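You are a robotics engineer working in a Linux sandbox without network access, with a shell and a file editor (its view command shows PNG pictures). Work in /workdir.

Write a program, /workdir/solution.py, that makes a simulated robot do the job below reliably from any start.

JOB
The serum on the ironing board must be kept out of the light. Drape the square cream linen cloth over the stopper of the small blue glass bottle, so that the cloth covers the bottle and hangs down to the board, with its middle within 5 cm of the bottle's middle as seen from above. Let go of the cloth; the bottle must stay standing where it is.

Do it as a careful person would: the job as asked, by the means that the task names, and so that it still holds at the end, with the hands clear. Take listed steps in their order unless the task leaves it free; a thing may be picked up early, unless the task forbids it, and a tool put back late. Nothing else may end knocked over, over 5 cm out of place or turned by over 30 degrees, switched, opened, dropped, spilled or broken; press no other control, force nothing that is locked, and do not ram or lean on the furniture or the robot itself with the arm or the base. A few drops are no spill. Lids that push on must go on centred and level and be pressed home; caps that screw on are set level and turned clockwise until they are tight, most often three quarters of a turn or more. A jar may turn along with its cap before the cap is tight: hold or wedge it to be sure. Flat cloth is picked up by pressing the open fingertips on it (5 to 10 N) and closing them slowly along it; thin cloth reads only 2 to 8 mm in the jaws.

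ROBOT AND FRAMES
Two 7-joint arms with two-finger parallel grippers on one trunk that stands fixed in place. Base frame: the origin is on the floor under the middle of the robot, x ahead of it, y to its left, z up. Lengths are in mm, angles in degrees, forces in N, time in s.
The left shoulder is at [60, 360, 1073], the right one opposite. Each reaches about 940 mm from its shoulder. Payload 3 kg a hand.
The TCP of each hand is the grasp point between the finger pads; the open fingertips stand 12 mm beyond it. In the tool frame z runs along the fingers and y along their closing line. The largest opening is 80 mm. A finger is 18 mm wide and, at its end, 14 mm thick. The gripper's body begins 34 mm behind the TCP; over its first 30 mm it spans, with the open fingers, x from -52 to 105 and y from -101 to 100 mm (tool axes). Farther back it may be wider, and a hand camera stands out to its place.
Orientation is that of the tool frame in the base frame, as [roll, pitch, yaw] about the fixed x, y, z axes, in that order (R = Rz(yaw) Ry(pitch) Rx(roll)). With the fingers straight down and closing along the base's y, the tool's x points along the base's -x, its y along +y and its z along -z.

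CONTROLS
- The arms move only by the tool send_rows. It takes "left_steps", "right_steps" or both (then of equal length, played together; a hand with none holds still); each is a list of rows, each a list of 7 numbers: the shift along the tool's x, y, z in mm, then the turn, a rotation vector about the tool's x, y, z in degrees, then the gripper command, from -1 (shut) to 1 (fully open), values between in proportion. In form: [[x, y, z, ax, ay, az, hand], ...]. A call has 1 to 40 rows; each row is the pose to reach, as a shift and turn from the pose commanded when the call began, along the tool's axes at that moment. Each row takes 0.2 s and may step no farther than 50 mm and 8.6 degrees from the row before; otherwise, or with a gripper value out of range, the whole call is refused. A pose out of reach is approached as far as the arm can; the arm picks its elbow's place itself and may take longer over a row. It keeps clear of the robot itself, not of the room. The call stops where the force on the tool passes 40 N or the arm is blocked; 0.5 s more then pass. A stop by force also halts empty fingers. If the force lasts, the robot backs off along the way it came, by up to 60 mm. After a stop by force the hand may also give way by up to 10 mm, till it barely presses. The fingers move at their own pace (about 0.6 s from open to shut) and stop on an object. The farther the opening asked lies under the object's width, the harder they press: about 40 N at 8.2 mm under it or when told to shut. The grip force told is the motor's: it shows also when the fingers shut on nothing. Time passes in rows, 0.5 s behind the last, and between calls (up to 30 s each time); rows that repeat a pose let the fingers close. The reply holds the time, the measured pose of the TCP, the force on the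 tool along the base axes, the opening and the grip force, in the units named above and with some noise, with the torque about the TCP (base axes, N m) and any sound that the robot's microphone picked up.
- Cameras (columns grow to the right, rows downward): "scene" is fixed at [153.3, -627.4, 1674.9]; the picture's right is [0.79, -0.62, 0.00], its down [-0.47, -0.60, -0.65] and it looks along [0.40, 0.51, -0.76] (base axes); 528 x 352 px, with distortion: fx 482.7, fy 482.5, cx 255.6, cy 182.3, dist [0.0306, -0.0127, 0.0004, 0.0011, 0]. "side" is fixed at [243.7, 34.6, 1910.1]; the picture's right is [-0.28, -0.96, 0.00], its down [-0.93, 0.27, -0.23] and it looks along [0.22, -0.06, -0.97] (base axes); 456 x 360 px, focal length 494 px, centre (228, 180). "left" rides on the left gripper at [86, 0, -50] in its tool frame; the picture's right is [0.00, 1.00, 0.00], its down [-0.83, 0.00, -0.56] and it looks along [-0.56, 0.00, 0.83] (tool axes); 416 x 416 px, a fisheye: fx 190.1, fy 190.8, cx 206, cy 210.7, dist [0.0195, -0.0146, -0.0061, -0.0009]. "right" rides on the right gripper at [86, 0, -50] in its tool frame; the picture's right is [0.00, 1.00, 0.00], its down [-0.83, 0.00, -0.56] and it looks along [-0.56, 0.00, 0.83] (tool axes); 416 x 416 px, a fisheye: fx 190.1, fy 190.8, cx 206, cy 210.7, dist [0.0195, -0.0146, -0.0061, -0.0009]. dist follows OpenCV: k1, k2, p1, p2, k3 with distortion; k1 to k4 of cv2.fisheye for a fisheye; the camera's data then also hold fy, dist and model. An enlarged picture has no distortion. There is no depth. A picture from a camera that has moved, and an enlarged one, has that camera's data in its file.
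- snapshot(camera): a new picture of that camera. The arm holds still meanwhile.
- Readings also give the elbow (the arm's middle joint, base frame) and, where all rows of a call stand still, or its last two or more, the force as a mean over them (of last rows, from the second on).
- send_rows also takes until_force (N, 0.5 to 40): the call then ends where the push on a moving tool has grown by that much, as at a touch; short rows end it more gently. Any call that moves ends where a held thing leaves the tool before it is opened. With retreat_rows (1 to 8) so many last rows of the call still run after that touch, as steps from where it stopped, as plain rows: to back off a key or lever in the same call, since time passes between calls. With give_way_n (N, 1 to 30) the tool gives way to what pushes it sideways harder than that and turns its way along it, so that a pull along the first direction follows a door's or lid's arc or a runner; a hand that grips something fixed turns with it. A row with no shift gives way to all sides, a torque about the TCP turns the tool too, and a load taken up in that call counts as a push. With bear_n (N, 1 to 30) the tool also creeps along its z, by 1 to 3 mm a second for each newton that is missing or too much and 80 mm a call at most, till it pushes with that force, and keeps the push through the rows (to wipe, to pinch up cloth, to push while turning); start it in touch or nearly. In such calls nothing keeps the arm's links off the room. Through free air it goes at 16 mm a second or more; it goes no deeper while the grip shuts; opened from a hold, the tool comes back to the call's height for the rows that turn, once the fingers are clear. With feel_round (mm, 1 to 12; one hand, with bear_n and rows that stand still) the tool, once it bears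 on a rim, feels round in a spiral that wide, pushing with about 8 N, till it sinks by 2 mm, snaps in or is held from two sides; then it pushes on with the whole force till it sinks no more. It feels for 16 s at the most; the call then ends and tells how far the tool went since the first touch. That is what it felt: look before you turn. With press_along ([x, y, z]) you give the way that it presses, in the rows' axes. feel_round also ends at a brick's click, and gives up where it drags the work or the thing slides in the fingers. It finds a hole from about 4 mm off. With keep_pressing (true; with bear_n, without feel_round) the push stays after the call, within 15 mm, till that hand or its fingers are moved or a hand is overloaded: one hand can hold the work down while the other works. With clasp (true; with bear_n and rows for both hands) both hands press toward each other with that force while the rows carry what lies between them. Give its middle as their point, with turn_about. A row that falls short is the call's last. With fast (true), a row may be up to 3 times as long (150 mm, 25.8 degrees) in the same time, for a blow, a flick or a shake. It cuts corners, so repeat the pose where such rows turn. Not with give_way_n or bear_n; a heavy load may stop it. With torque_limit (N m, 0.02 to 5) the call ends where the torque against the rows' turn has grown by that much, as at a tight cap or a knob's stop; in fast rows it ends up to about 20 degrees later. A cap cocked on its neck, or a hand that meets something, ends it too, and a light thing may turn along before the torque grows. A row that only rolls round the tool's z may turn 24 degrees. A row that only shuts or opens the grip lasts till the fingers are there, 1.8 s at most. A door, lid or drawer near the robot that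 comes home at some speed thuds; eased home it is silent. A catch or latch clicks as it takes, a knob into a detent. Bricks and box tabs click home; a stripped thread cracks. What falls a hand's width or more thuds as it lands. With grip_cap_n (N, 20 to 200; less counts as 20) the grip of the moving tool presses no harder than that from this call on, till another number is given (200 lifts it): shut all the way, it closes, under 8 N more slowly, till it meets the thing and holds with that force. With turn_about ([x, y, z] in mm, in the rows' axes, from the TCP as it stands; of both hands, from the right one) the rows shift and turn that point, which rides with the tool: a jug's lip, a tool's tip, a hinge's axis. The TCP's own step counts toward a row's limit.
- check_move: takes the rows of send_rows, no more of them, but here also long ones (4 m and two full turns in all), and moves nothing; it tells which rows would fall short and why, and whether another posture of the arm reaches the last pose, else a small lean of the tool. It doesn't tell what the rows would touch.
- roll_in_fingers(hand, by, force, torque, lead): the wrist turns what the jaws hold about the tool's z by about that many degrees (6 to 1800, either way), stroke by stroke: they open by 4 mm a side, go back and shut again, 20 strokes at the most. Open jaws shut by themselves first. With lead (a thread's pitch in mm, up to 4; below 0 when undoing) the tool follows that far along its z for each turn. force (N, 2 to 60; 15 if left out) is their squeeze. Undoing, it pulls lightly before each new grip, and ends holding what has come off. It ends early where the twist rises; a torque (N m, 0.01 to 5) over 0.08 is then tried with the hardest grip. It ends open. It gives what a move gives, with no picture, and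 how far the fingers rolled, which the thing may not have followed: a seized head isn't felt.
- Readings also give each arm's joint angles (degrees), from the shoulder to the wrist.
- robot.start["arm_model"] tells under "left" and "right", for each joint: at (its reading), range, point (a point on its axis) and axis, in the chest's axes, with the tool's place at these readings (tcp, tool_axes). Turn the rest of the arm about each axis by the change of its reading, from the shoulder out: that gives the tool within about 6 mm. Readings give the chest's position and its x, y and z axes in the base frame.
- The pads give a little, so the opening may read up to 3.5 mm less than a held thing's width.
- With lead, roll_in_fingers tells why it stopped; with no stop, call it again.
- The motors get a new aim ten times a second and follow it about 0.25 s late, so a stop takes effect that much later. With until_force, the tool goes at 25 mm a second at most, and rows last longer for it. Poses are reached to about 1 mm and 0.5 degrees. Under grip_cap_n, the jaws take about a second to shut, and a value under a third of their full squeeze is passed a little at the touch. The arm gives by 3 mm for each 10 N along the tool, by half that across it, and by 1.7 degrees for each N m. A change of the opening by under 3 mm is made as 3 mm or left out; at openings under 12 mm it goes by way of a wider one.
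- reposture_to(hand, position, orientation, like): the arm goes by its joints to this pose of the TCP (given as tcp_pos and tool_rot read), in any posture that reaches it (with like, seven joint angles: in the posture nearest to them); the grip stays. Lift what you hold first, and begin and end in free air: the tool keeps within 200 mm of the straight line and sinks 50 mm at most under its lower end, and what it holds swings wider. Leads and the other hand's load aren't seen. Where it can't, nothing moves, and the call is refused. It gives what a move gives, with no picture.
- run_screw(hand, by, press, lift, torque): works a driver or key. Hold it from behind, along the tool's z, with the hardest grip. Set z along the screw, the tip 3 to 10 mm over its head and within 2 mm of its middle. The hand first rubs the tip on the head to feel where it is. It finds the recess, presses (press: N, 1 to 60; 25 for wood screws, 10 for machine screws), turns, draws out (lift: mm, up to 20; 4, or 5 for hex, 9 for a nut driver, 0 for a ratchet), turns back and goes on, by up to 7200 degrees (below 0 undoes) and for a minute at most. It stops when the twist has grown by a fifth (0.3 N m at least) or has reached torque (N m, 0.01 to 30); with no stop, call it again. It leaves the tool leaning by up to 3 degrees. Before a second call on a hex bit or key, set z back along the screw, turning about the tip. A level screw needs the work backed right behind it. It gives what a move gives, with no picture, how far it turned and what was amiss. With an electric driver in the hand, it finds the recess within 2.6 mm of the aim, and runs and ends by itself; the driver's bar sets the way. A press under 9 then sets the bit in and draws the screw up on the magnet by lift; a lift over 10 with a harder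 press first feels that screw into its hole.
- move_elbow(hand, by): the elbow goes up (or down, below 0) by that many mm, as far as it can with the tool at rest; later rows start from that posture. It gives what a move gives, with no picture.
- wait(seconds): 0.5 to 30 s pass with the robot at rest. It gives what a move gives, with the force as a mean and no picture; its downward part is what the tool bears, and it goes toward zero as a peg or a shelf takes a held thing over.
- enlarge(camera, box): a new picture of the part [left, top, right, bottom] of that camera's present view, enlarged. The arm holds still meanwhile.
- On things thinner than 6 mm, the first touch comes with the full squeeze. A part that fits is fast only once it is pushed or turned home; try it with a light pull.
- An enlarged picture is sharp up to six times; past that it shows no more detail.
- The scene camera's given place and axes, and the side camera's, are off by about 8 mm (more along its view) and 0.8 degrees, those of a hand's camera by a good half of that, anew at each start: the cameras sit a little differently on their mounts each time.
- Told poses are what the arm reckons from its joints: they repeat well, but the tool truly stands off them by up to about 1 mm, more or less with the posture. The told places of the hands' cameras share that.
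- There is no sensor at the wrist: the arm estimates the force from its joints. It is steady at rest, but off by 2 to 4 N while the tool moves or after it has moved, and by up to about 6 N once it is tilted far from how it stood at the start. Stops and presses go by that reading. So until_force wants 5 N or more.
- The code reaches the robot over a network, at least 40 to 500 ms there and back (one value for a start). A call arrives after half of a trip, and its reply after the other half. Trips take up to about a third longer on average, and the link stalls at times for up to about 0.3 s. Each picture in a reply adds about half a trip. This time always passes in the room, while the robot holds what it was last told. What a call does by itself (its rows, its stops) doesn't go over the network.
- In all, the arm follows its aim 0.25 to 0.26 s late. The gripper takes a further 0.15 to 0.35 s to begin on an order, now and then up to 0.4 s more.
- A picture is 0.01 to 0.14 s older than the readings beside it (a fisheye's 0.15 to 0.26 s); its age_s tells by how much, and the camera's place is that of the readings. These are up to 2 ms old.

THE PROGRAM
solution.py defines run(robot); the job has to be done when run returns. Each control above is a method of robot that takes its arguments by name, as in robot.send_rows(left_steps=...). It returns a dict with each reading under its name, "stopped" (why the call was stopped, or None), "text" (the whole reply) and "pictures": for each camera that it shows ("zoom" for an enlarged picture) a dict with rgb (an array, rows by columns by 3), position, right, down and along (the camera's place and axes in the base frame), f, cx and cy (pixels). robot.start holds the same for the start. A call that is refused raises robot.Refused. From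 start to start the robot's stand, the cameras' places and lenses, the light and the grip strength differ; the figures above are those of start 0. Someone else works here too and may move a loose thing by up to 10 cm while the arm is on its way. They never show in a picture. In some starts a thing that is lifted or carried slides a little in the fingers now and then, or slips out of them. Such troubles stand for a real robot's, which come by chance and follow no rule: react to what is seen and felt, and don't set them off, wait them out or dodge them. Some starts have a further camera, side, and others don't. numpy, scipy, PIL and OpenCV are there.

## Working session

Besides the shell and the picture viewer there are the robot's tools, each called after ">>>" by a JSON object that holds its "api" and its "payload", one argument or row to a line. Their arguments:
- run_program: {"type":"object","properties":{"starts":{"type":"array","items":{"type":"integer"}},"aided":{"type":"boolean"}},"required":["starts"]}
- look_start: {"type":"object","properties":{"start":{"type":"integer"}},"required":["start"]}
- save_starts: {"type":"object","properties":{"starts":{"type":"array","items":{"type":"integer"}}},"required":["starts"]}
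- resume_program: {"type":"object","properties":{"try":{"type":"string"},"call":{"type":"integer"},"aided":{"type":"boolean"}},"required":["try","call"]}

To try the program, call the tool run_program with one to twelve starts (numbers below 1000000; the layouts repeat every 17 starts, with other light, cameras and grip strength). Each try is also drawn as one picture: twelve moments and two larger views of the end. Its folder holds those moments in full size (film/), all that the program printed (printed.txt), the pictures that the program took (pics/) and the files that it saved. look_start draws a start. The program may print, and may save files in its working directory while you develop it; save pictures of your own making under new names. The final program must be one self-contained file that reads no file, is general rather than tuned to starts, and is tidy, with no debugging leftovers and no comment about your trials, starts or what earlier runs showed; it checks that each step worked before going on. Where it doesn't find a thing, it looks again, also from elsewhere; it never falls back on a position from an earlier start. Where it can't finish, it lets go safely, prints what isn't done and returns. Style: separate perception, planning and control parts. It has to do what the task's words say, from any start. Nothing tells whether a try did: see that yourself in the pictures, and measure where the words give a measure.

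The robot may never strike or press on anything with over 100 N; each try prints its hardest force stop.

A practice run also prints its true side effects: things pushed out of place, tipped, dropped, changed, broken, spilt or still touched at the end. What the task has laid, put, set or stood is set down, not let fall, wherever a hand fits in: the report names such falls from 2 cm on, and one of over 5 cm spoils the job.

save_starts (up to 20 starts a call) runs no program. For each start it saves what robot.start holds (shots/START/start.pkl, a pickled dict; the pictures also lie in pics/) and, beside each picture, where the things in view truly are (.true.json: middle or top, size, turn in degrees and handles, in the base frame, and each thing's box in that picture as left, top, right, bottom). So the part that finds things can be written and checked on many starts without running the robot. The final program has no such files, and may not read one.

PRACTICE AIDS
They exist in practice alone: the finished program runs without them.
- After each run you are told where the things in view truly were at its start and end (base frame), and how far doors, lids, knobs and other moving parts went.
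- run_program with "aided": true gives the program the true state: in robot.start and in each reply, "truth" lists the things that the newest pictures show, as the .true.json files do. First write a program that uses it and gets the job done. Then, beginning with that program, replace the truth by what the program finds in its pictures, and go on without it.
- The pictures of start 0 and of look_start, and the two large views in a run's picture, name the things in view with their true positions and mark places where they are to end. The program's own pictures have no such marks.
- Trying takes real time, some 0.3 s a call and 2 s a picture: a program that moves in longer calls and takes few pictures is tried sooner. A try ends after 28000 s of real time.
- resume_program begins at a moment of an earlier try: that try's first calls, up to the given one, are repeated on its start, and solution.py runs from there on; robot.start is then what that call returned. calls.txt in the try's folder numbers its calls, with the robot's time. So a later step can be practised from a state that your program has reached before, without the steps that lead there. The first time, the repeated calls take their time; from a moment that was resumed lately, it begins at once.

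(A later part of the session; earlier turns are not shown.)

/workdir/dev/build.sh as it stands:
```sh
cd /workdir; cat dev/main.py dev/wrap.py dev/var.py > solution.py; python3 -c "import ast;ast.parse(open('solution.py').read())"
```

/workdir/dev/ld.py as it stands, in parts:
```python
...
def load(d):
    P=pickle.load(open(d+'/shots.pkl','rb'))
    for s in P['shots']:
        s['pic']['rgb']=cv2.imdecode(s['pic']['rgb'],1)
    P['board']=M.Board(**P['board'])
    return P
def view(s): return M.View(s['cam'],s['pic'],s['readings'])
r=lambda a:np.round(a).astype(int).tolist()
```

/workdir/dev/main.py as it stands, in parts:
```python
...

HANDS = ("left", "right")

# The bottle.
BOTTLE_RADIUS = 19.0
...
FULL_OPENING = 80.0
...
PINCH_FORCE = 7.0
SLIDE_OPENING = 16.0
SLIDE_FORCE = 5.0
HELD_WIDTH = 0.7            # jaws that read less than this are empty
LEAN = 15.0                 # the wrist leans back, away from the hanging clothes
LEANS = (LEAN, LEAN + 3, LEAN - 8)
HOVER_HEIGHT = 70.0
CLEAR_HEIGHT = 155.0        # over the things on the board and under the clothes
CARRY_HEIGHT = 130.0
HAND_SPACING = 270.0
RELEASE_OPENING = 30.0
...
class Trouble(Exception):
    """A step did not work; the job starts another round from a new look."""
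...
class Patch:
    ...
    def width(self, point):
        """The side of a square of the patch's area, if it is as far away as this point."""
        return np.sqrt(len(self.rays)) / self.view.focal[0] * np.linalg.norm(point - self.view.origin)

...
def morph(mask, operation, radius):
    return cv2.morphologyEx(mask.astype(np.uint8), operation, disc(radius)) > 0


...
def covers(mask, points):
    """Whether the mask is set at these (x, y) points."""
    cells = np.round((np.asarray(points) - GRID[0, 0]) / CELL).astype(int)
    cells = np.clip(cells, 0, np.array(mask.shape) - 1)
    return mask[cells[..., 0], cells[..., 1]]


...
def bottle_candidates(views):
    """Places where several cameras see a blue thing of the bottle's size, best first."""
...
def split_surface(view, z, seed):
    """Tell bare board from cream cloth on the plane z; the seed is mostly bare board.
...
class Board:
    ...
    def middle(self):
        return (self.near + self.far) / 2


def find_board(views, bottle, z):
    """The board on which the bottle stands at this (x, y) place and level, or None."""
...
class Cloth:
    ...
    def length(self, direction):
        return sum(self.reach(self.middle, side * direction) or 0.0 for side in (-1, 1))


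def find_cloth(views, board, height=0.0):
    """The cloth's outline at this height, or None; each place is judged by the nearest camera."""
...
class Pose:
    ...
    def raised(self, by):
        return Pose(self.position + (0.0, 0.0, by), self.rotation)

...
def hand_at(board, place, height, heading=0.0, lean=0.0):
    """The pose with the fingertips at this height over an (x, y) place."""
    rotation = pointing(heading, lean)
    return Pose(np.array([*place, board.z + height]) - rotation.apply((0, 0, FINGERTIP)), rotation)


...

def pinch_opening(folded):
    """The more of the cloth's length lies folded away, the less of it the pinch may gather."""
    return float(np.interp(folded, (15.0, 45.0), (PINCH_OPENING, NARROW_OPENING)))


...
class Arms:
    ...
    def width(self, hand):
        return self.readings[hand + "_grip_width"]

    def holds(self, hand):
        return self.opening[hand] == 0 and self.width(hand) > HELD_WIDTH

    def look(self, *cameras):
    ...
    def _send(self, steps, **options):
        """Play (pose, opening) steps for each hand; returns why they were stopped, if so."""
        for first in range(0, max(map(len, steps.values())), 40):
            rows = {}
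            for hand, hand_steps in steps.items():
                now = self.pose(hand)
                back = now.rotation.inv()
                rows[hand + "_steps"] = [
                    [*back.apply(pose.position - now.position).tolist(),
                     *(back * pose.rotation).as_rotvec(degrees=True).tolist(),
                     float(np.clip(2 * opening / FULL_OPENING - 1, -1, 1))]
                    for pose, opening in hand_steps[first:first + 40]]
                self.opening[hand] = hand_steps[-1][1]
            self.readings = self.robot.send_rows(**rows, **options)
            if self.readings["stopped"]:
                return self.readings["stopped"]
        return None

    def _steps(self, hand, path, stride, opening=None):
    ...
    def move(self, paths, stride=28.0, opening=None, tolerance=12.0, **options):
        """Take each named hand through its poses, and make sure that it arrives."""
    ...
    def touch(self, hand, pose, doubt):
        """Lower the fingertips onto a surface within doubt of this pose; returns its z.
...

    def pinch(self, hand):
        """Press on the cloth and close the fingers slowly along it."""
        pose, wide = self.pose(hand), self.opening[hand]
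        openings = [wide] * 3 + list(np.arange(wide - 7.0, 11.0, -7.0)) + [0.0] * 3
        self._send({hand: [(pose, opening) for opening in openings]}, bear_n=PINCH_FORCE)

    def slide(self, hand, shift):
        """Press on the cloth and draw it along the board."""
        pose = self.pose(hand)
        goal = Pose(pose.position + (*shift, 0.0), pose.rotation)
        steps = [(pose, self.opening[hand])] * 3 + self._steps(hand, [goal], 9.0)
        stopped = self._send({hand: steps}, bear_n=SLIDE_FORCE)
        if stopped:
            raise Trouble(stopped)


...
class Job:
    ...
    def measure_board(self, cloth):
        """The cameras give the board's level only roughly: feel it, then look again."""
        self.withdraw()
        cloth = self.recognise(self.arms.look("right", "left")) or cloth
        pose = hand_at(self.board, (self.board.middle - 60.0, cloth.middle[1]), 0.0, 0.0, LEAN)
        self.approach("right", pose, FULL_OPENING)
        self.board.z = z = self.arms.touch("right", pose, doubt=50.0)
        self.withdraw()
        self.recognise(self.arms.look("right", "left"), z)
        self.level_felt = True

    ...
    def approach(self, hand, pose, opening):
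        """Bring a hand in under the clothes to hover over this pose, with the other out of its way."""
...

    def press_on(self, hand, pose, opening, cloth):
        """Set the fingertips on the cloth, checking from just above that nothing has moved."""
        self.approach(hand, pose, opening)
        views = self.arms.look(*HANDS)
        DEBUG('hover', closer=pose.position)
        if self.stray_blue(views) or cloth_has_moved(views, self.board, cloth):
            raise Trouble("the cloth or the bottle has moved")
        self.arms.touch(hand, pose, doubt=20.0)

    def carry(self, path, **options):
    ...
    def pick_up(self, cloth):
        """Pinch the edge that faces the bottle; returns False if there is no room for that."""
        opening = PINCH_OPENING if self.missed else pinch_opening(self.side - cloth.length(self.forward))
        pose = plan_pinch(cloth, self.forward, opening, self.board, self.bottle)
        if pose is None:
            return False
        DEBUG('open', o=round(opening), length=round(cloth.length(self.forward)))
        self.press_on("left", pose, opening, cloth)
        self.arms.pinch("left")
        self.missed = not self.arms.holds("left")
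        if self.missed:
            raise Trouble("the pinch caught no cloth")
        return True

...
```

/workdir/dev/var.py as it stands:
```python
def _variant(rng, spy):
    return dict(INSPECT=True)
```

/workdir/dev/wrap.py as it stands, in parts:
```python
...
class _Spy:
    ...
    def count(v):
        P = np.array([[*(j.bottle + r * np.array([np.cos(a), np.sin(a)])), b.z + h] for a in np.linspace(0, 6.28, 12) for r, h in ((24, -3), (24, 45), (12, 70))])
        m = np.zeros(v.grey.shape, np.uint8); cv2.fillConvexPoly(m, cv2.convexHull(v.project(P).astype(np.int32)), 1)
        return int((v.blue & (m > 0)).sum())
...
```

```bash
cd /workdir && cat dev/ld.py; ls runs | sed 's/_start.*//' | sort | uniq -c; ls runs/021_start220*; cat runs/021_start220*/calls.txt | cut -c1-160 | head -60; cat runs/021_start22[0-3]*/force.txt
```

```text
import sys,pickle,numpy as np,cv2,glob
sys.path.insert(0,'dev'); import main as M
def load(d):
    P=pickle.load(open(d+'/shots.pkl','rb'))
    for s in P['shots']:
        s['pic']['rgb']=cv2.imdecode(s['pic']['rgb'],1)
    P['board']=M.Board(**P['board'])
    return P
def view(s): return M.View(s['cam'],s['pic'],s['readings'])
r=lambda a:np.round(a).astype(int).tolist()
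      1 002
      3 003
     12 004
     12 005
      6 007
     12 008
     12 009
     12 010
      8 011
     10 012
     12 013
     10 014
     12 015
     12 016
      3 017
      1 018
      1 019
      1 020
     12 021
      1 022
      1 023
calls.txt
film
film.png
force.txt
log.txt
pics
printed.txt
shots.pkl
solution.py
1 0.2 s snapshot
2 0.7 s snapshot
3 1.1 s snapshot
4 1.6 s snapshot
5 4.0 s send_rows
6 6.0 s send_rows
7 6.3 s snapshot
8 6.8 s snapshot
9 10.6 s send_rows
10 11.8 s send_rows
11 16.4 s send_rows
12 18.0 s send_rows
13 21.8 s send_rows
14 22.1 s snapshot
15 22.6 s snapshot
16 23.5 s snapshot
17 24.0 s snapshot
18 28.1 s send_rows
19 28.4 s snapshot
20 28.9 s snapshot
21 30.9 s send_rows
22 33.5 s send_rows
23 35.0 s send_rows
24 40.2 s send_rows
25 43.0 s send_rows
26 43.4 s snapshot
27 43.9 s snapshot
28 46.6 s send_rows
29 46.9 s snapshot
30 47.4 s snapshot
31 49.3 s send_rows
32 49.7 s snapshot
33 50.1 s snapshot
34 52.4 s send_rows
35 55.8 s send_rows
36 57.4 s send_rows
37 60.8 s send_rows
38 61.1 s snapshot
39 61.5 s snapshot
40 63.4 s send_rows
41 63.7 s snapshot
42 66.9 s send_rows
43 67.2 s snapshot
44 70.8 s send_rows
45 75.0 s send_rows
46 75.4 s snapshot
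47 75.8 s snapshot
11 right z=894.0 F=[-0.4, 0.2, 1.0] stopped=stopped in row 19 (right hand): the force on the tool changed by as much as was asked; the commanded pose now lies on the row's line, as far along as the tool got ['until_force']
12 right z=893.8 F=[-0.3, -0.1, 0.1] stopped=stopped in row 4 (right hand): the force on the tool changed by as much as was asked; the commanded pose now lies on the row's line, as far along as the tool got ['until_force']
22 left z=894.6 F=[-0.1, -0.3, 1.1] stopped=stopped in row 9 (left hand): the force on the tool changed by as much as was asked; the commanded pose now lies on the row's line, as far along as the tool got ['until_force']
23 left z=894.6 F=[-1.2, -0.3, 2.3] stopped=stopped in row 3 (left hand): the force on the tool changed by as much as was asked; the commanded pose now lies on the row's line, as far along as the tool got ['until_force']
24 left z=894.8 F=[0.9, -0.5, 7.7] stopped=None ['bear_n']
35 left z=945.5 F=[-0.6, -0.5, 0.8] stopped=None ['until_force']
11 right z=894.9 F=[-1.1, 0.3, 3.0] stopped=stopped in row 23 (right hand): the force on the tool changed by as much as was asked; the commanded pose now lies on the row's line, as far along as the tool got ['until_force']
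12 right z=894.7 F=[-1.4, -0.1, 2.1] stopped=stopped in row 2 (right hand): the force on the tool changed by as much as was asked; the commanded pose now lies on the row's line, as far along as the tool got ['until_force']
22 left z=894.7 F=[1.4, -1.1, 2.0] stopped=stopped in row 10 (left hand): the force on the tool changed by as much as was asked; the commanded pose now lies on the row's line, as far along as the tool got ['until_force']
23 left z=894.3 F=[1.5, -1.0, 1.0] stopped=stopped in row 4 (left hand): the force on the tool changed by as much as was asked; the commanded pose now lies on the row's line, as far along as the tool got ['until_force']
24 left z=894.2 F=[-1.6, 0.3, 8.8] stopped=None ['bear_n']
35 left z=945.4 F=[0.8, -1.4, 1.7] stopped=None ['until_force']
11 right z=894.5 F=[-1.6, -1.4, 2.0] stopped=stopped in row 20 (right hand): the force on the tool changed by as much as was asked; the commanded pose now lies on the row's line, as far along as the tool got ['until_force']
12 right z=894.6 F=[-0.9, -1.0, 1.2] stopped=stopped in row 4 (right hand): the force on the tool changed by as much as was asked; the commanded pose now lies on the row's line, as far along as the tool got ['until_force']
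22 left z=894.3 F=[-0.8, 0.4, 3.3] stopped=stopped in row 9 (left hand): the force on the tool changed by as much as was asked; the commanded pose now lies on the row's line, as far along as the tool got ['until_force']
23 left z=894.4 F=[-0.5, -0.5, 2.3] stopped=stopped in row 5 (left hand): the force on the tool changed by as much as was asked; the commanded pose now lies on the row's line, as far along as the tool got ['until_force']
24 left z=894.7 F=[-0.6, 0.4, 3.1] stopped=stopped in row 2 (left hand): the force on the tool passed its limit at 48 N (the readings are from after the stop); the commanded pose is now the measured one ['bear_n']
34 left z=894.6 F=[-0.5, -0.3, 2.6] stopped=stopped in row 9 (left hand): the force on the tool changed by as much as was asked; the commanded pose now lies on the row's line, as far along as the tool got ['until_force']
35 left z=894.8 F=[-1.1, -1.1, 1.9] stopped=stopped in row 3 (left hand): the force on the tool changed by as much as was asked; the commanded pose now lies on the row's line, as far along as the tool got ['until_force']
36 left z=894.5 F=[-0.6, -1.5, 5.9] stopped=None ['bear_n']
47 left z=946.3 F=[-1.1, 0.1, 1.6] stopped=None ['until_force']
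11 right z=894.8 F=[-0.7, 2.3, 2.2] stopped=stopped in row 21 (right hand): the force on the tool changed by as much as was asked; the commanded pose now lies on the row's line, as far along as the tool got ['until_force']
12 right z=895.1 F=[-0.5, 0.8, 2.3] stopped=stopped in row 4 (right hand): the force on the tool changed by as much as was asked; the commanded pose now lies on the row's line, as far along as the tool got ['until_force']
23 left z=894.7 F=[-0.2, 0.1, 1.0] stopped=stopped in row 10 (left hand): the force on the tool changed by as much as was asked; the commanded pose now lies on the row's line, as far along as the tool got ['until_force']
24 left z=894.8 F=[-0.8, 1.0, 1.1] stopped=stopped in row 5 (left hand): the force on the tool changed by as much as was asked; the commanded pose now lies on the row's line, as far along as the tool got ['until_force']
25 left z=894.6 F=[-0.4, 1.4, 9.0] stopped=None ['bear_n']
36 left z=946.8 F=[0.8, -0.6, 1.1] stopped=None ['until_force']
```

```bash
cd /workdir && cp dev/main.py dev/main_v3.py && cat > dev/spot.py <<'EOF'
import sys; sys.path.insert(0,'dev')
from ld import *
from scipy import ndimage
G=M.GRID; C=M.CELL
def bare_spot(views, board, cloth):
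    inside = M.morph(board.top, cv2.MORPH_ERODE, 7.5)
    bare = inside & np.any([M.split_surface(v, board.z, inside & ~cloth.mask)[1] for v in views], axis=0) & ~cloth.mask
    things = M.morph(inside & ~bare & ~M.morph(cloth.mask, cv2.MORPH_DILATE, 15), cv2.MORPH_OPEN, 7.5)
    from_rim, from_things = (C*ndimage.distance_transform_edt(m) for m in (bare, ~things))
    good = (from_rim > 35) & (from_things > 115) & (G[...,0] < board.middle-50)
    dist = np.where(good, np.linalg.norm(G-(board.middle-100, cloth.middle[1]-150),axis=-1), np.inf)
    p = G.reshape(-1,2)[np.argmin(dist)] if good.any() else None
    return p, bare, things, good
tiles=[]
for d in sorted(glob.glob('runs/021_*')):
    P=load(d); S=P['shots']
    k=[i for i,s in enumerate(S) if s['cam']=='right'][1]
    views=[view(S[k]),view(S[k+1])]
    pt=M.bottle_candidates(views)
    if not pt: print(d,'no cand'); continue
    pt=pt[0]
    board=M.find_board(views,pt[:2],pt[2]-30); cloth=M.find_cloth(views,board)
    p,bare,things,good=bare_spot(views,board,cloth)
    print(d,round(board.z),r(cloth.middle),p)
    im=np.zeros(bare.shape+(3,),np.uint8); im[bare]=(120,120,120); im[cloth.mask]=(160,220,230); im[things]=(0,0,255); im[good]=(0,160,0)
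    if p is not None:
        c=((p-G[0,0])/C).astype(int); cv2.circle(im,(int(c[1]),int(c[0])),3,(255,255,255),-1)
    tiles.append(im[20:260][::-1,::-1])
while len(tiles)%3: tiles.append(tiles[0]*0)
cv2.imwrite('/tmp/a.png',np.vstack([np.hstack(tiles[i:i+3]) for i in range(0,len(tiles),3)]))
EOF
python3 dev/spot.py
```

```text
runs/021_start220 871 [582, -141] [ 477.5 -317.5]
runs/021_start221 883 [523, -86] [ 420. -260.]
runs/021_start222 878 [534, -138] [ 430.  -312.5]
runs/021_start223 883 [570, -136] [ 470.  -312.5]
runs/021_start224 885 [530, -87] [ 427.5 -262.5]
runs/021_start225 877 [529, -138] [ 427.5 -312.5]
runs/021_start226 872 [586, -142] [ 480. -320.]
runs/021_start227 881 [526, -93] [ 432.5 -265. ]
runs/021_start228 872 [534, -143] [ 430.  -317.5]
runs/021_start229 885 [577, -139] [ 475.  -312.5]
runs/021_start230 866 [535, -93] [ 432.5 -267.5]
runs/021_start231 872 [534, -138] [ 440.  -312.5]
```

View /tmp/a.png

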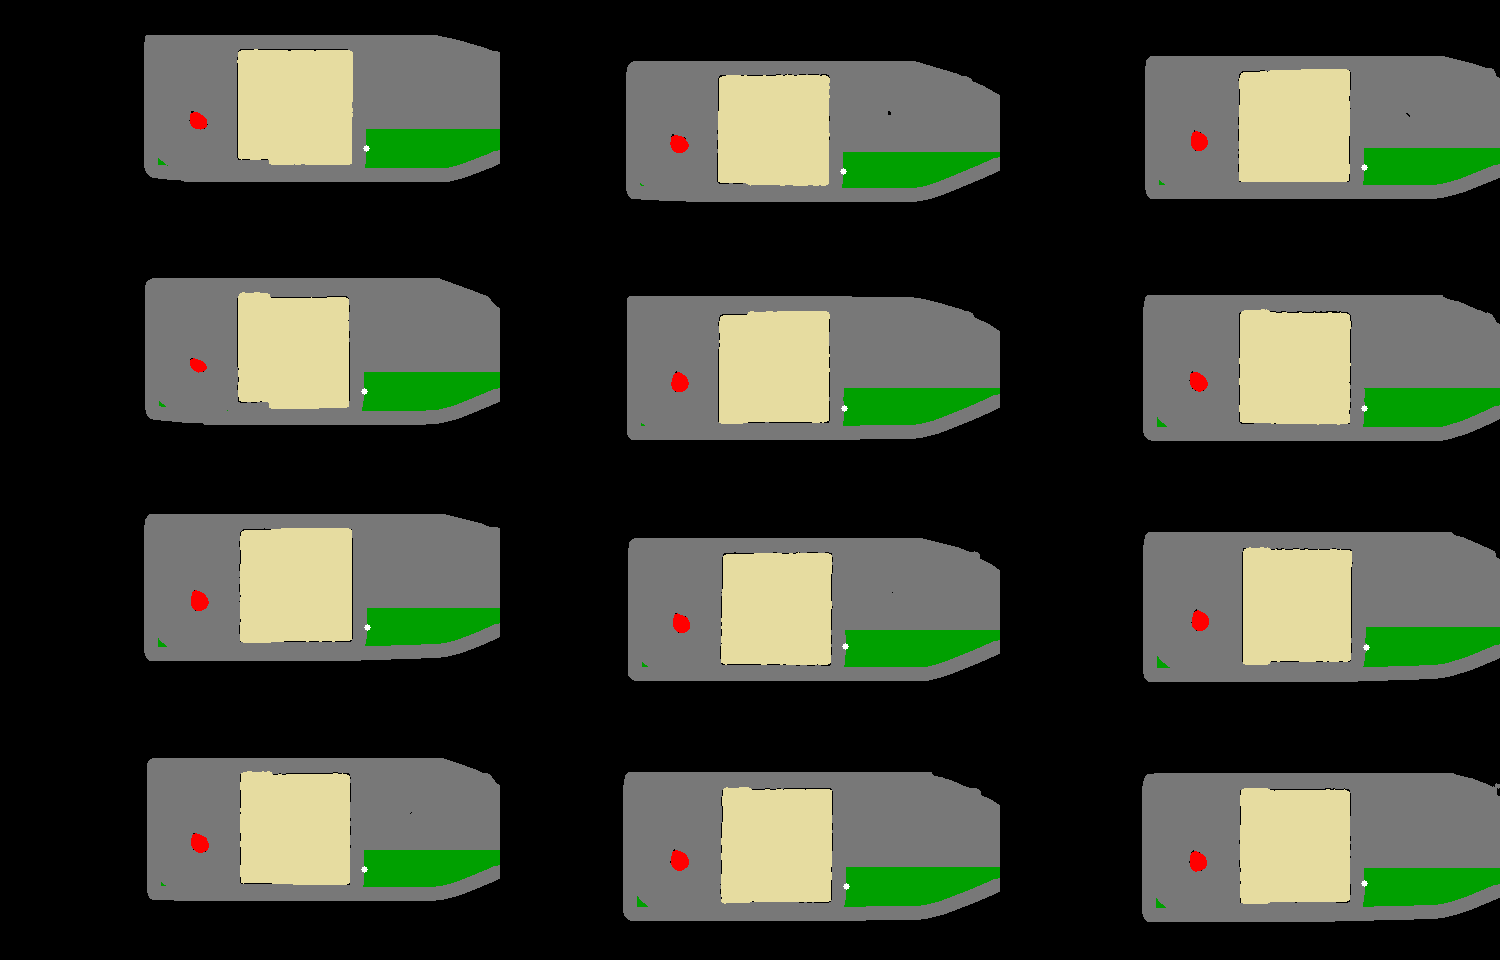

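```bash
cd /workdir && python3 - <<'EOF'
s=open('dev/main.py').read()
def rep(a,b):
    global s
    assert s.count(a)==1,(s.count(a),a)
    s=s.replace(a,b)
rep('''SLIDE_OPENING = 16.0
''','''PRESS_OPENING = 16.0        # for feeling the board and for sliding the cloth
''')
s=s.replace('SLIDE_OPENING','PRESS_OPENING')
rep('''HELD_WIDTH = 0.7            # jaws that read less than this are empty
''','''HELD_WIDTH = (0.7, 20.0)    # what the jaws read with cloth between them
''')
rep('''HOVER_HEIGHT = 70.0
''','''HOVER_HEIGHT = 70.0
LANDING_HEIGHT = 9.0        # from here the fingertips creep onto the cloth under force control
LANDING_ROWS = 8
''')
rep('''def pinch_opening(folded):''','''def plan_touch(board, cloth, forward):
    """The pose for feeling the board's level: just behind the cloth, or on it if the board ends there."""
    place = np.array([board.near + 65.0, cloth.middle[1]])
    behind = place - forward * (cloth.length(forward) / 2 + 45.0)
    if covers(morph(board.top & ~cloth.mask, cv2.MORPH_ERODE, 30), behind):
        place = behind
    return hand_at(board, place, 0.0, 0.0, LEAN)


def pinch_opening(folded):''')
rep('''        return self.opening[hand] == 0 and self.width(hand) > HELD_WIDTH
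''','''        return self.opening[hand] == 0 and HELD_WIDTH[0] < self.width(hand) < HELD_WIDTH[1]
''')
rep('''    def pinch(self, hand):
        """Press on the cloth and close the fingers slowly along it."""
        pose, wide = self.pose(hand), self.opening[hand]
        openings = [wide] * 3 + list(np.arange(wide - 7.0, 11.0, -7.0)) + [0.0] * 3
        self._send({hand: [(pose, opening) for opening in openings]}, bear_n=PINCH_FORCE)

    def slide(self, hand, shift):
        """Press on the cloth and draw it along the board."""
        pose = self.pose(hand)
        goal = Pose(pose.position + (*shift, 0.0), pose.rotation)
        steps = [(pose, self.opening[hand])] * 3 + self._steps(hand, [goal], 9.0)
        stopped = self._send({hand: steps}, bear_n=SLIDE_FORCE)
        if stopped:
            raise Trouble(stopped)
''','''    def _bear(self, hand, force, steps):
        """Let the fingertips creep onto the cloth, then play the steps while they bear on it."""
        landing = [(self.pose(hand), self.opening[hand])] * LANDING_ROWS
        stopped = self._send({hand: landing + steps}, bear_n=force)
        if stopped:
            raise Trouble(stopped)

    def pinch(self, hand):
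        """Press on the cloth and close the fingers slowly along it."""
        openings = [*np.arange(self.opening[hand] - 7.0, 11.0, -7.0), 0.0, 0.0, 0.0]
        self._bear(hand, PINCH_FORCE, [(self.pose(hand), opening) for opening in openings])

    def slide(self, hand, shift):
        """Press on the cloth and draw it along the board."""
        pose = self.pose(hand)
        goal = Pose(pose.position + (*shift, 0.0), pose.rotation)
        stride = max(9.0, np.linalg.norm(shift) / (MAX_ROWS - LANDING_ROWS - 1))
        self._bear(hand, SLIDE_FORCE, self._steps(hand, [goal], stride))
''')
rep('''        for first in range(0, max(map(len, steps.values())), 40):''','''        for first in range(0, max(map(len, steps.values())), MAX_ROWS):''')
rep('''hand_steps[first:first + 40]]''','''hand_steps[first:first + MAX_ROWS]]''')
rep('''HANDS = ("left", "right")
''','''HANDS = ("left", "right")
MAX_ROWS = 40               # in one call of send_rows
''')
rep('''        pose = hand_at(self.board, (self.board.middle - 60.0, cloth.middle[1]), 0.0, 0.0, LEAN)
        self.approach("right", pose, FULL_OPENING)
''','''        pose = plan_touch(self.board, cloth, self.forward)
        self.approach("right", pose, PRESS_OPENING)
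''')
rep('''    def press_on(self, hand, pose, opening, cloth):
        """Set the fingertips on the cloth, checking from just above that nothing has moved."""''','''    def come_down(self, hand, pose, opening, cloth):
        """Bring the fingertips just over the cloth, checking on the way that nothing has moved."""''')
s=s.replace('self.press_on(','self.come_down(')
rep('''        self.arms.touch(hand, pose, doubt=20.0)
''','''        self.arms.move({hand: [pose.raised(LANDING_HEIGHT)]}, stride=9.0)
''')
open('dev/main.py','w').write(s)
EOF
bash dev/build.sh; grep -n "opening" dev/main.py | sed -n 1,60p
```

```text
534:def pinch_opening(folded):
539:def plan_pinch(cloth, outward, opening, board, bottle):
551:            place = rim - (PINCH_INSET + opening / 2 + deeper) * outward
553:            if can_press(pose, opening, cloth.mask, board, bottle):
572:def can_press(pose, opening, mask, board, bottle):
574:    tips = pose.apply([(0, side * opening / 2, FINGERTIP) for side in (-1, 0, 1)])[:, :2]
621:        self.opening = {hand: self.width(hand) for hand in HANDS}
633:        return self.opening[hand] == 0 and HELD_WIDTH[0] < self.width(hand) < HELD_WIDTH[1]
644:        """Play (pose, opening) steps for each hand; returns why they were stopped, if so."""
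653:                     float(np.clip(2 * opening / FULL_OPENING - 1, -1, 1))]
654:                    for pose, opening in hand_steps[first:first + MAX_ROWS]]
655:                self.opening[hand] = hand_steps[-1][1]
661:    def _steps(self, hand, path, stride, opening=None):
662:        opening = self.opening[hand] if opening is None else opening
667:            steps += [(last.towards(pose, (index + 1) / count), opening) for index in range(count)]
671:    def move(self, paths, stride=28.0, opening=None, tolerance=12.0, **options):
673:        steps = {hand: self._steps(hand, path, stride, opening) for hand, path in paths.items()}
684:    def grip(self, hand, opening):
685:        self._send({hand: [(self.pose(hand), opening)] * 2})
708:        landing = [(self.pose(hand), self.opening[hand])] * LANDING_ROWS
715:        openings = [*np.arange(self.opening[hand] - 7.0, 11.0, -7.0), 0.0, 0.0, 0.0]
716:        self._bear(hand, PINCH_FORCE, [(self.pose(hand), opening) for opening in openings])
844:    def approach(self, hand, pose, opening):
854:                       opening=opening)
856:    def come_down(self, hand, pose, opening, cloth):
858:        self.approach(hand, pose, opening)
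879:            self.arms.grip("left", max(self.arms.opening["left"], RELEASE_OPENING))
886:        opening = PINCH_OPENING if self.missed else pinch_opening(self.side - cloth.length(self.forward))
887:        pose = plan_pinch(cloth, self.forward, opening, self.board, self.bottle)
890:        DEBUG('open', o=round(opening), length=round(cloth.length(self.forward)))
891:        self.come_down("left", pose, opening, cloth)
```

```bash
cd /workdir && sed -i 's/self.arms.grip("left", max(self.arms.opening\["left"\], RELEASE_OPENING))/self.arms.grip("left", max(self.arms.width("left"), RELEASE_OPENING))/' dev/main.py && bash dev/build.sh && grep -n "RELEASE_OPENING" solution.py
```

```text
61:RELEASE_OPENING = 30.0
879:            self.arms.grip("left", max(self.arms.width("left"), RELEASE_OPENING))
926:        self.arms.grip("left", RELEASE_OPENING)
```

>>> {"api": "run_program", "payload": {
  "starts": [240,241,242,243,244,245,246,247,248,249,250,251],
  "aided": true
}}

```text
start 240: the program ran to its end; ended at 60 s after 45 calls; force stops 1, the hardest at 40 N; side effects: none; picture: runs/024_start240/film.png
truly, at the start (base frame, mm): linen guest cloth middle [580.0, -137.0, 880.0], its own corners [[720.0, -277.0, 880.0], [720.0, 3.0, 880.0], [440.0, 3.0, 880.0], [440.0, -277.0, 880.0]], 100% lying open; ironing board top top [580.0, -137.0, 879.0], turned -90.0 degrees; serum cap middle [540.0, 100.0, 938.0], turned 90.0 degrees; serum bottle middle [540.0, 100.0, 901.0], turned 90.0 degrees; iron heat dial middle [565.0, 309.0, 939.0], turned to 0.0 degrees (shut 0.0, open 270.0); iron middle [580.0, 309.0, 936.0], turned -180.0 degrees; deodorant cap middle [610.0, -430.0, 969.0], turned 90.0 degrees; ironing board middle [580.0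, -249.0, 439.0], turned -90.0 degrees; deodorant stick middle [610.0, -430.0, 919.0], turned 90.0 degrees
truly, at the end (base frame, mm): linen guest cloth middle [539.0, 100.0, 904.0], its own corners [[673.0, -7.0, 880.0], [572.0, 179.0, 882.0], [405.0, 183.0, 880.0], [465.0, -39.0, 880.0]], 59% lying open; ironing board top top [580.0, -137.0, 879.0], turned -90.0 degrees; serum cap middle [540.0, 100.0, 938.0], turned 90.0 degrees; iron heat dial middle [565.0, 309.0, 939.0], turned to 0.0 degrees (shut 0.0, open 270.0); serum bottle middle [540.0, 100.0, 901.0], turned 90.0 degrees; iron middle [580.0, 309.0, 936.0], turned -180.0 degrees; ironing board middle [580.0, -249.0, 439.0], turned -90.0 degrees; deodorant cap middle [610.0, -430.0, 969.0], turned 90.0 degrees; deodorant stick middle [610.0, -430.0, 919.0], turned 90.0 degrees
truly, parts that move: iron heat dial turns from 0 (shut) to 270 (open) degrees: 0 at the start, 0 to 0 on the way, 0 at the end

start 241: the program ran to its end; ended at 61 s after 45 calls; force stops 0; side effects: none; picture: runs/024_start241/film.png
truly, at the start (base frame, mm): linen guest cloth middle [530.0, -88.0, 880.0], its own corners [[670.0, -227.0, 880.0], [670.0, 52.0, 880.0], [390.0, 53.0, 880.0], [390.0, -227.0, 880.0]], 100% lying open; ironing board top top [530.0, -87.0, 879.0], turned -90.0 degrees; serum cap middle [490.0, 150.0, 938.0], turned 90.0 degrees; serum bottle middle [490.0, 150.0, 901.0], turned 90.0 degrees; iron heat dial middle [515.0, 359.0, 939.0], turned to 0.0 degrees (shut 0.0, open 270.0); deodorant cap middle [560.0, -380.0, 969.0], turned 90.0 degrees; iron middle [530.0, 359.0, 936.0], turned -180.0 degrees; deodorant stick middle [560.0, -380.0, 919.0], turned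 90.0 degrees; ironing board middle [530.0, -200.0, 439.0], turned -90.0 degrees
truly, at the end (base frame, mm): linen guest cloth middle [493.0, 155.0, 903.0], its own corners [[602.0, 35.0, 880.0], [549.0, 258.0, 886.0], [449.0, 224.0, 880.0], [413.0, 17.0, 880.0]], 61% lying open; ironing board top top [530.0, -87.0, 879.0], turned -90.0 degrees; serum cap middle [490.0, 150.0, 938.0], turned 90.0 degrees; iron heat dial middle [515.0, 359.0, 939.0], turned to 0.0 degrees (shut 0.0, open 270.0); serum bottle middle [490.0, 150.0, 901.0], turned 90.0 degrees; iron middle [530.0, 359.0, 936.0], turned -180.0 degrees; ironing board middle [530.0, -200.0, 439.0], turned -90.0 degrees; deodorant cap middle [560.0, -380.0, 969.0], turned 90.0 degrees; deodorant stick middle [560.0, -380.0, 919.0], turned 90.0 degrees
truly, parts that move: iron heat dial turns from 0 (shut) to 270 (open) degrees: 0 at the start, 0 to 0 on the way, 0 at the end

start 242: the program ran to its end; ended at 59 s after 45 calls; force stops 0; side effects: none; picture: runs/024_start242/film.png
truly, at the start (base frame, mm): linen guest cloth middle [530.0, -137.0, 880.0], its own corners [[670.0, -277.0, 880.0], [670.0, 3.0, 880.0], [390.0, 3.0, 880.0], [390.0, -277.0, 880.0]], 100% lying open; ironing board top top [530.0, -137.0, 879.0], turned -90.0 degrees; iron heat dial middle [515.0, 309.0, 939.0], turned to 0.0 degrees (shut 0.0, open 270.0); serum cap middle [490.0, 100.0, 938.0], turned 90.0 degrees; iron middle [530.0, 309.0, 936.0], turned -180.0 degrees; serum bottle middle [490.0, 100.0, 901.0], turned 90.0 degrees; deodorant cap middle [560.0, -430.0, 969.0], turned 90.0 degrees; deodorant stick middle [560.0, -430.0, 919.0], turned 90.0 degrees; ironing board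 middle [530.0, -249.0, 439.0], turned -90.0 degrees; blouse on a hanger middle [560.0, -116.0, 1545.0], turned 91.0 degrees
truly, at the end (base frame, mm): linen guest cloth middle [487.0, 104.0, 903.0], its own corners [[602.0, -8.0, 880.0], [520.0, 239.0, 883.0], [350.0, 172.0, 880.0], [416.0, -37.0, 880.0]], 62% lying open; ironing board top top [530.0, -137.0, 879.0], turned -90.0 degrees; serum cap middle [490.0, 100.0, 938.0], turned 90.0 degrees; iron heat dial middle [515.0, 309.0, 939.0], turned to 0.0 degrees (shut 0.0, open 270.0); serum bottle middle [490.0, 100.0, 901.0], turned 90.0 degrees; iron middle [530.0, 309.0, 936.0], turned -180.0 degrees; ironing board middle [530.0, -249.0, 439.0], turned -90.0 degrees; deodorant cap middle [560.0, -430.0, 969.0], turned 90.0 degrees; deodorant stick middle [560.0, -430.0, 919.0], turned 90.0 degrees
truly, parts that move: iron heat dial turns from 0 (shut) to 270 (open) degrees: 0 at the start, 0 to 0 on the way, 0 at the end

start 243: the program ran to its end; ended at 67 s after 46 calls; force stops 0; side effects: none; picture: runs/024_start243/film.png
truly, at the start (base frame, mm): linen guest cloth middle [580.0, -138.0, 880.0], its own corners [[720.0, -277.0, 880.0], [720.0, 2.0, 880.0], [440.0, 3.0, 880.0], [440.0, -277.0, 880.0]], 100% lying open; ironing board top top [580.0, -137.0, 879.0], turned -90.0 degrees; serum cap middle [540.0, 100.0, 938.0], turned 90.0 degrees; serum bottle middle [540.0, 100.0, 901.0], turned 90.0 degrees; iron heat dial middle [565.0, 309.0, 939.0], turned to 0.0 degrees (shut 0.0, open 270.0); iron middle [580.0, 309.0, 936.0], turned -180.0 degrees; deodorant cap middle [610.0, -430.0, 969.0], turned 90.0 degrees; ironing board middle [580.0, -250.0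, 439.0], turned -90.0 degrees; deodorant stick middle [610.0, -430.0, 919.0], turned 90.0 degrees
truly, at the end (base frame, mm): linen guest cloth middle [537.0, 108.0, 903.0], its own corners [[669.0, 10.0, 880.0], [538.0, 237.0, 880.0], [439.0, 229.0, 880.0], [472.0, -40.0, 880.0]], 63% lying open; ironing board top top [580.0, -137.0, 879.0], turned -90.0 degrees; serum cap middle [540.0, 100.0, 938.0], turned 90.0 degrees; serum bottle middle [540.0, 100.0, 901.0], turned 90.0 degrees; iron heat dial middle [565.0, 309.0, 939.0], turned to 0.0 degrees (shut 0.0, open 270.0); iron middle [580.0, 309.0, 936.0], turned -180.0 degrees; ironing board middle [580.0, -250.0, 439.0], turned -90.0 degrees; deodorant cap middle [610.0, -430.0, 969.0], turned 90.0 degrees; deodorant stick middle [610.0, -430.0, 919.0], turned 90.0 degrees
truly, parts that move: iron heat dial turns from 0 (shut) to 270 (open) degrees: 0 at the start, 0 to 0 on the way, 0 at the end

start 244: the program ran to its end; ended at 76 s after 45 calls; force stops 0; side effects: none; picture: runs/024_start244/film.png
truly, at the start (base frame, mm): linen guest cloth middle [530.0, -87.0, 880.0], its own corners [[670.0, -227.0, 880.0], [670.0, 53.0, 880.0], [390.0, 53.0, 880.0], [390.0, -227.0, 880.0]], 100% lying open; ironing board top top [530.0, -87.0, 879.0], turned -90.0 degrees; serum cap middle [490.0, 150.0, 938.0], turned 90.0 degrees; serum bottle middle [490.0, 150.0, 901.0], turned 90.0 degrees; iron heat dial middle [515.0, 359.0, 939.0], turned to 0.0 degrees (shut 0.0, open 270.0); iron middle [530.0, 359.0, 936.0], turned -180.0 degrees; deodorant cap middle [560.0, -380.0, 969.0], turned 90.0 degrees; deodorant stick middle [560.0, -380.0, 919.0], turned 90.0 degrees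; ironing board middle [530.0, -199.0, 439.0], turned -90.0 degrees; blouse on a hanger middle [560.0, -66.0, 1545.0], turned 91.0 degrees; t-shirt on a hanger middle [623.0, -57.0, 1496.0], turned 89.0 degrees
truly, at the end (base frame, mm): linen guest cloth middle [486.0, 155.0, 905.0], its own corners [[611.0, 47.0, 880.0], [508.0, 289.0, 880.0], [362.0, 230.0, 880.0], [427.0, 10.0, 880.0]], 62% lying open; ironing board top top [530.0, -87.0, 879.0], turned -90.0 degrees; serum cap middle [490.0, 150.0, 938.0], turned 90.0 degrees; iron heat dial middle [515.0, 359.0, 939.0], turned to 0.0 degrees (shut 0.0, open 270.0); serum bottle middle [490.0, 150.0, 901.0], turned 90.0 degrees; iron middle [530.0, 359.0, 936.0], turned -180.0 degrees; ironing board middle [530.0, -199.0, 439.0], turned -90.0 degrees; deodorant cap middle [560.0, -380.0, 969.0], turned 90.0 degrees; deodorant stick middle [560.0, -380.0, 919.0], turned 90.0 degrees
truly, parts that move: iron heat dial turns from 0 (shut) to 270 (open) degrees: 0 at the start, 0 to 0 on the way, 0 at the end

start 245: the program ran to its end; ended at 74 s after 54 calls; force stops 1, the hardest at 51 N; side effects: none; picture: runs/024_start245/film.png
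truly, at the start (base frame, mm): linen guest cloth middle [530.0, -137.0, 880.0], its own corners [[670.0, -277.0, 880.0], [670.0, 3.0, 880.0], [390.0, 3.0, 880.0], [390.0, -277.0, 880.0]], 100% lying open; ironing board top top [530.0, -137.0, 879.0], turned -90.0 degrees; serum cap middle [490.0, 100.0, 938.0], turned 90.0 degrees; serum bottle middle [490.0, 100.0, 901.0], turned 90.0 degrees; iron heat dial middle [515.0, 309.0, 939.0], turned to 0.0 degrees (shut 0.0, open 270.0); deodorant cap middle [560.0, -430.0, 969.0], turned 90.0 degrees; iron middle [530.0, 309.0, 936.0], turned -180.0 degrees; deodorant stick middle [560.0, -430.0, 919.0], turned 90.0 degrees; ironing board middle [530.0, -249.0, 439.0], turned -90.0 degrees
truly, at the end (base frame, mm): linen guest cloth middle [487.0, 106.0, 905.0], its own corners [[617.0, 2.0, 880.0], [498.0, 233.0, 883.0], [383.0, 187.0, 880.0], [420.0, -35.0, 880.0]], 62% lying open; ironing board top top [530.0, -137.0, 879.0], turned -90.0 degrees; serum cap middle [490.0, 100.0, 938.0], turned 90.0 degrees; iron heat dial middle [515.0, 309.0, 939.0], turned to 0.0 degrees (shut 0.0, open 270.0); serum bottle middle [490.0, 100.0, 901.0], turned 90.0 degrees; iron middle [530.0, 309.0, 936.0], turned -180.0 degrees; ironing board middle [530.0, -249.0, 439.0], turned -90.0 degrees; deodorant cap middle [560.0, -430.0, 969.0], turned 90.0 degrees; deodorant stick middle [560.0, -430.0, 919.0], turned 90.0 degrees
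truly, parts that move: iron heat dial turns from 0 (shut) to 270 (open) degrees: 0 at the start, 0 to 0 on the way, 0 at the end

start 246: the program ran to its end; ended at 67 s after 45 calls; force stops 0; side effects: none; picture: runs/024_start246/film.png
truly, at the start (base frame, mm): linen guest cloth middle [580.0, -137.0, 880.0], its own corners [[720.0, -277.0, 880.0], [720.0, 3.0, 880.0], [440.0, 3.0, 880.0], [440.0, -277.0, 880.0]], 100% lying open; ironing board top top [580.0, -137.0, 879.0], turned -90.0 degrees; iron heat dial middle [565.0, 309.0, 939.0], turned to 0.0 degrees (shut 0.0, open 270.0); iron middle [580.0, 309.0, 936.0], turned -180.0 degrees; serum cap middle [540.0, 100.0, 938.0], turned 90.0 degrees; deodorant cap middle [610.0, -430.0, 969.0], turned 90.0 degrees; serum bottle middle [540.0, 100.0, 901.0], turned 90.0 degrees; deodorant stick middle [610.0, -430.0, 919.0], turned 90.0 degrees; ironing board middle [580.0, -249.0, 439.0], turned -90.0 degrees; iron plug middle [987.0, 309.0, 920.0], turned -90.0 degrees
truly, at the end (base frame, mm): linen guest cloth middle [534.0, 104.0, 903.0], its own corners [[645.0, -13.0, 880.0], [557.0, 201.0, 885.0], [459.0, 182.0, 889.0], [460.0, -32.0, 880.0]], 58% lying open; ironing board top top [580.0, -137.0, 879.0], turned -90.0 degrees; serum cap middle [540.0, 100.0, 938.0], turned 90.0 degrees; iron heat dial middle [565.0, 309.0, 939.0], turned to 0.0 degrees (shut 0.0, open 270.0); serum bottle middle [540.0, 100.0, 901.0], turned 90.0 degrees; iron middle [580.0, 309.0, 936.0], turned -180.0 degrees; ironing board middle [580.0, -249.0, 439.0], turned -90.0 degrees; deodorant cap middle [610.0, -430.0, 969.0], turned 90.0 degrees; deodorant stick middle [610.0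, -430.0, 919.0], turned 90.0 degrees
truly, parts that move: iron heat dial turns from 0 (shut) to 270 (open) degrees: 0 at the start, 0 to 0 on the way, 0 at the end

start 247: the program ran to its end; ended at 75 s after 45 calls; force stops 1, the hardest at 46 N; side effects: none; picture: runs/024_start247/film.png
truly, at the start (base frame, mm): linen guest cloth middle [530.0, -88.0, 880.0], its own corners [[670.0, -227.0, 880.0], [670.0, 52.0, 880.0], [390.0, 53.0, 880.0], [390.0, -227.0, 880.0]], 100% lying open; ironing board top top [530.0, -87.0, 879.0], turned -90.0 degrees; iron heat dial middle [515.0, 359.0, 939.0], turned to 0.0 degrees (shut 0.0, open 270.0); serum cap middle [490.0, 150.0, 938.0], turned 90.0 degrees; deodorant cap middle [560.0, -380.0, 969.0], turned 90.0 degrees; iron middle [530.0, 359.0, 936.0], turned -180.0 degrees; serum bottle middle [490.0, 150.0, 901.0], turned 90.0 degrees; deodorant stick middle [560.0, -380.0, 919.0], turned 90.0 degrees; ironing board middle [530.0, -200.0, 439.0], turned -90.0 degrees; iron plug middle [938.0, 359.0, 920.0], turned -90.0 degrees
truly, at the end (base frame, mm): linen guest cloth middle [480.0, 145.0, 904.0], its own corners [[584.0, 37.0, 880.0], [508.0, 185.0, 880.0], [362.0, 180.0, 880.0], [411.0, 7.0, 880.0]], 55% lying open; ironing board top top [530.0, -87.0, 879.0], turned -90.0 degrees; serum cap middle [490.0, 150.0, 938.0], turned 90.0 degrees; serum bottle middle [490.0, 150.0, 901.0], turned 90.0 degrees; iron heat dial middle [515.0, 359.0, 939.0], turned to 0.0 degrees (shut 0.0, open 270.0); iron middle [530.0, 359.0, 936.0], turned -180.0 degrees; ironing board middle [530.0, -200.0, 439.0], turned -90.0 degrees; deodorant cap middle [560.0, -380.0, 969.0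], turned 90.0 degrees; deodorant stick middle [560.0, -380.0, 919.0], turned 90.0 degrees
truly, parts that move: iron heat dial turns from 0 (shut) to 270 (open) degrees: 0 at the start, 0 to 0 on the way, 0 at the end

start 248: the program ran to its end; ended at 58 s after 45 calls; force stops 1, the hardest at 40 N; side effects: none; picture: runs/024_start248/film.png
truly, at the start (base frame, mm): linen guest cloth middle [530.0, -137.0, 880.0], its own corners [[670.0, -277.0, 880.0], [670.0, 3.0, 880.0], [390.0, 3.0, 880.0], [390.0, -277.0, 880.0]], 100% lying open; ironing board top top [530.0, -137.0, 879.0], turned -90.0 degrees; serum cap middle [490.0, 100.0, 938.0], turned 90.0 degrees; serum bottle middle [490.0, 100.0, 901.0], turned 90.0 degrees; iron heat dial middle [515.0, 309.0, 939.0], turned to 0.0 degrees (shut 0.0, open 270.0); deodorant cap middle [560.0, -430.0, 969.0], turned 90.0 degrees; iron middle [530.0, 309.0, 936.0], turned -180.0 degrees; deodorant stick middle [560.0, -430.0, 919.0], turned 90.0 degrees; ironing board middle [530.0, -249.0, 439.0], turned -90.0 degrees
truly, at the end (base frame, mm): linen guest cloth middle [484.0, 95.0, 904.0], its own corners [[584.0, -11.0, 880.0], [498.0, 168.0, 881.0], [370.0, 94.0, 880.0], [405.0, -40.0, 880.0]], 54% lying open; ironing board top top [530.0, -137.0, 879.0], turned -90.0 degrees; serum cap middle [490.0, 100.0, 938.0], turned 90.0 degrees; serum bottle middle [490.0, 100.0, 901.0], turned 90.0 degrees; iron heat dial middle [515.0, 309.0, 939.0], turned to 0.0 degrees (shut 0.0, open 270.0); iron middle [530.0, 309.0, 936.0], turned -180.0 degrees; ironing board middle [530.0, -249.0, 439.0], turned -90.0 degrees; deodorant cap middle [560.0, -430.0, 969.0], turned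 90.0 degrees; deodorant stick middle [560.0, -430.0, 919.0], turned 90.0 degrees
truly, parts that move: iron heat dial turns from 0 (shut) to 270 (open) degrees: 0 at the start, 0 to 0 on the way, 0 at the end

start 249: the program ran to its end; ended at 62 s after 45 calls; force stops 1, the hardest at 40 N; side effects: none; picture: runs/024_start249/film.png
truly, at the start (base frame, mm): linen guest cloth middle [580.0, -138.0, 880.0], its own corners [[720.0, -277.0, 880.0], [720.0, 2.0, 880.0], [440.0, 3.0, 880.0], [440.0, -277.0, 880.0]], 100% lying open; ironing board top top [580.0, -137.0, 879.0], turned -90.0 degrees; iron heat dial middle [565.0, 309.0, 939.0], turned to 0.0 degrees (shut 0.0, open 270.0); serum cap middle [540.0, 100.0, 938.0], turned 90.0 degrees; iron middle [580.0, 309.0, 936.0], turned -180.0 degrees; serum bottle middle [540.0, 100.0, 901.0], turned 90.0 degrees; deodorant cap middle [610.0, -430.0, 969.0], turned 90.0 degrees; deodorant stick middle [610.0, -430.0, 919.0], turned 90.0 degrees; ironing board middle [580.0, -250.0, 439.0], turned -90.0 degrees
truly, at the end (base frame, mm): linen guest cloth middle [533.0, 97.0, 905.0], its own corners [[652.0, 0.0, 880.0], [535.0, 229.0, 882.0], [419.0, 88.0, 880.0], [476.0, -45.0, 880.0]], 54% lying open; ironing board top top [580.0, -138.0, 879.0], turned -90.0 degrees; serum cap middle [540.0, 100.0, 938.0], turned 90.0 degrees; iron heat dial middle [565.0, 309.0, 939.0], turned to 0.0 degrees (shut 0.0, open 270.0); serum bottle middle [540.0, 100.0, 901.0], turned 90.0 degrees; iron middle [580.0, 309.0, 936.0], turned -180.0 degrees; ironing board middle [580.0, -250.0, 439.0], turned -90.0 degrees; deodorant cap middle [610.0, -430.0, 969.0], turned 90.0 degrees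; deodorant stick middle [610.0, -430.0, 919.0], turned 90.0 degrees
truly, parts that move: iron heat dial turns from 0 (shut) to 270 (open) degrees: 0 at the start, 0 to 0 on the way, 0 at the end

start 250: the program ran to its end; ended at 63 s after 45 calls; force stops 0; side effects: none; picture: runs/024_start250/film.png
truly, at the start (base frame, mm): linen guest cloth middle [530.0, -88.0, 880.0], its own corners [[670.0, -227.0, 880.0], [670.0, 52.0, 880.0], [390.0, 53.0, 880.0], [390.0, -227.0, 880.0]], 100% lying open; ironing board top top [530.0, -87.0, 879.0], turned -90.0 degrees; serum cap middle [490.0, 150.0, 938.0], turned 90.0 degrees; iron heat dial middle [515.0, 359.0, 939.0], turned to 0.0 degrees (shut 0.0, open 270.0); serum bottle middle [490.0, 150.0, 901.0], turned 90.0 degrees; iron middle [530.0, 359.0, 936.0], turned -180.0 degrees; deodorant cap middle [560.0, -380.0, 969.0], turned 90.0 degrees; deodorant stick middle [560.0, -380.0, 919.0], turned 90.0 degrees; ironing board middle [530.0, -200.0, 439.0], turned -90.0 degrees
truly, at the end (base frame, mm): linen guest cloth middle [487.0, 156.0, 905.0], its own corners [[616.0, 51.0, 880.0], [512.0, 299.0, 885.0], [373.0, 224.0, 880.0], [437.0, 10.0, 880.0]], 64% lying open; ironing board top top [530.0, -87.0, 879.0], turned -90.0 degrees; serum cap middle [490.0, 150.0, 938.0], turned 90.0 degrees; iron heat dial middle [515.0, 359.0, 939.0], turned to 0.0 degrees (shut 0.0, open 270.0); serum bottle middle [490.0, 150.0, 901.0], turned 90.0 degrees; iron middle [530.0, 359.0, 936.0], turned -180.0 degrees; ironing board middle [530.0, -200.0, 439.0], turned -90.0 degrees; deodorant cap middle [560.0, -380.0, 969.0], turned 90.0 degrees; deodorant stick middle [560.0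, -380.0, 919.0], turned 90.0 degrees
truly, parts that move: iron heat dial turns from 0 (shut) to 270 (open) degrees: 0 at the start, 0 to 0 on the way, 0 at the end

start 251: the program ran to its end; ended at 91 s after 67 calls; force stops 4, the hardest at 80 N; side effects: none; picture: runs/024_start251/film.png
truly, at the start (base frame, mm): linen guest cloth middle [530.0, -138.0, 880.0], its own corners [[670.0, -277.0, 880.0], [670.0, 2.0, 880.0], [390.0, 3.0, 880.0], [390.0, -277.0, 880.0]], 100% lying open; ironing board top top [530.0, -137.0, 879.0], turned -90.0 degrees; iron heat dial middle [515.0, 309.0, 939.0], turned to 0.0 degrees (shut 0.0, open 270.0); serum cap middle [490.0, 100.0, 938.0], turned 90.0 degrees; iron middle [530.0, 309.0, 936.0], turned -180.0 degrees; serum bottle middle [490.0, 100.0, 901.0], turned 90.0 degrees; deodorant cap middle [560.0, -430.0, 969.0], turned 90.0 degrees; deodorant stick middle [560.0, -430.0, 919.0], turned 90.0 degrees; ironing board middle [530.0, -250.0, 439.0], turned -90.0 degrees
truly, at the end (base frame, mm): linen guest cloth middle [482.0, 101.0, 905.0], its own corners [[614.0, -2.0, 884.0], [576.0, 174.0, 884.0], [401.0, 186.0, 880.0], [406.0, -33.0, 880.0]], 58% lying open; ironing board top top [530.0, -137.0, 879.0], turned -90.0 degrees; serum cap middle [490.0, 100.0, 938.0], turned 90.0 degrees; serum bottle middle [490.0, 100.0, 901.0], turned 90.0 degrees; iron heat dial middle [515.0, 309.0, 939.0], turned to 0.0 degrees (shut 0.0, open 270.0); iron middle [530.0, 309.0, 936.0], turned -180.0 degrees; ironing board middle [530.0, -250.0, 439.0], turned -90.0 degrees; deodorant cap middle [560.0, -430.0, 969.0], turned 90.0 degrees; deodorant stick middle [560.0, -430.0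, 919.0], turned 90.0 degrees
truly, parts that move: iron heat dial turns from 0 (shut) to 270 (open) degrees: 0 at the start, 0 to 0 on the way, 0 at the end
```

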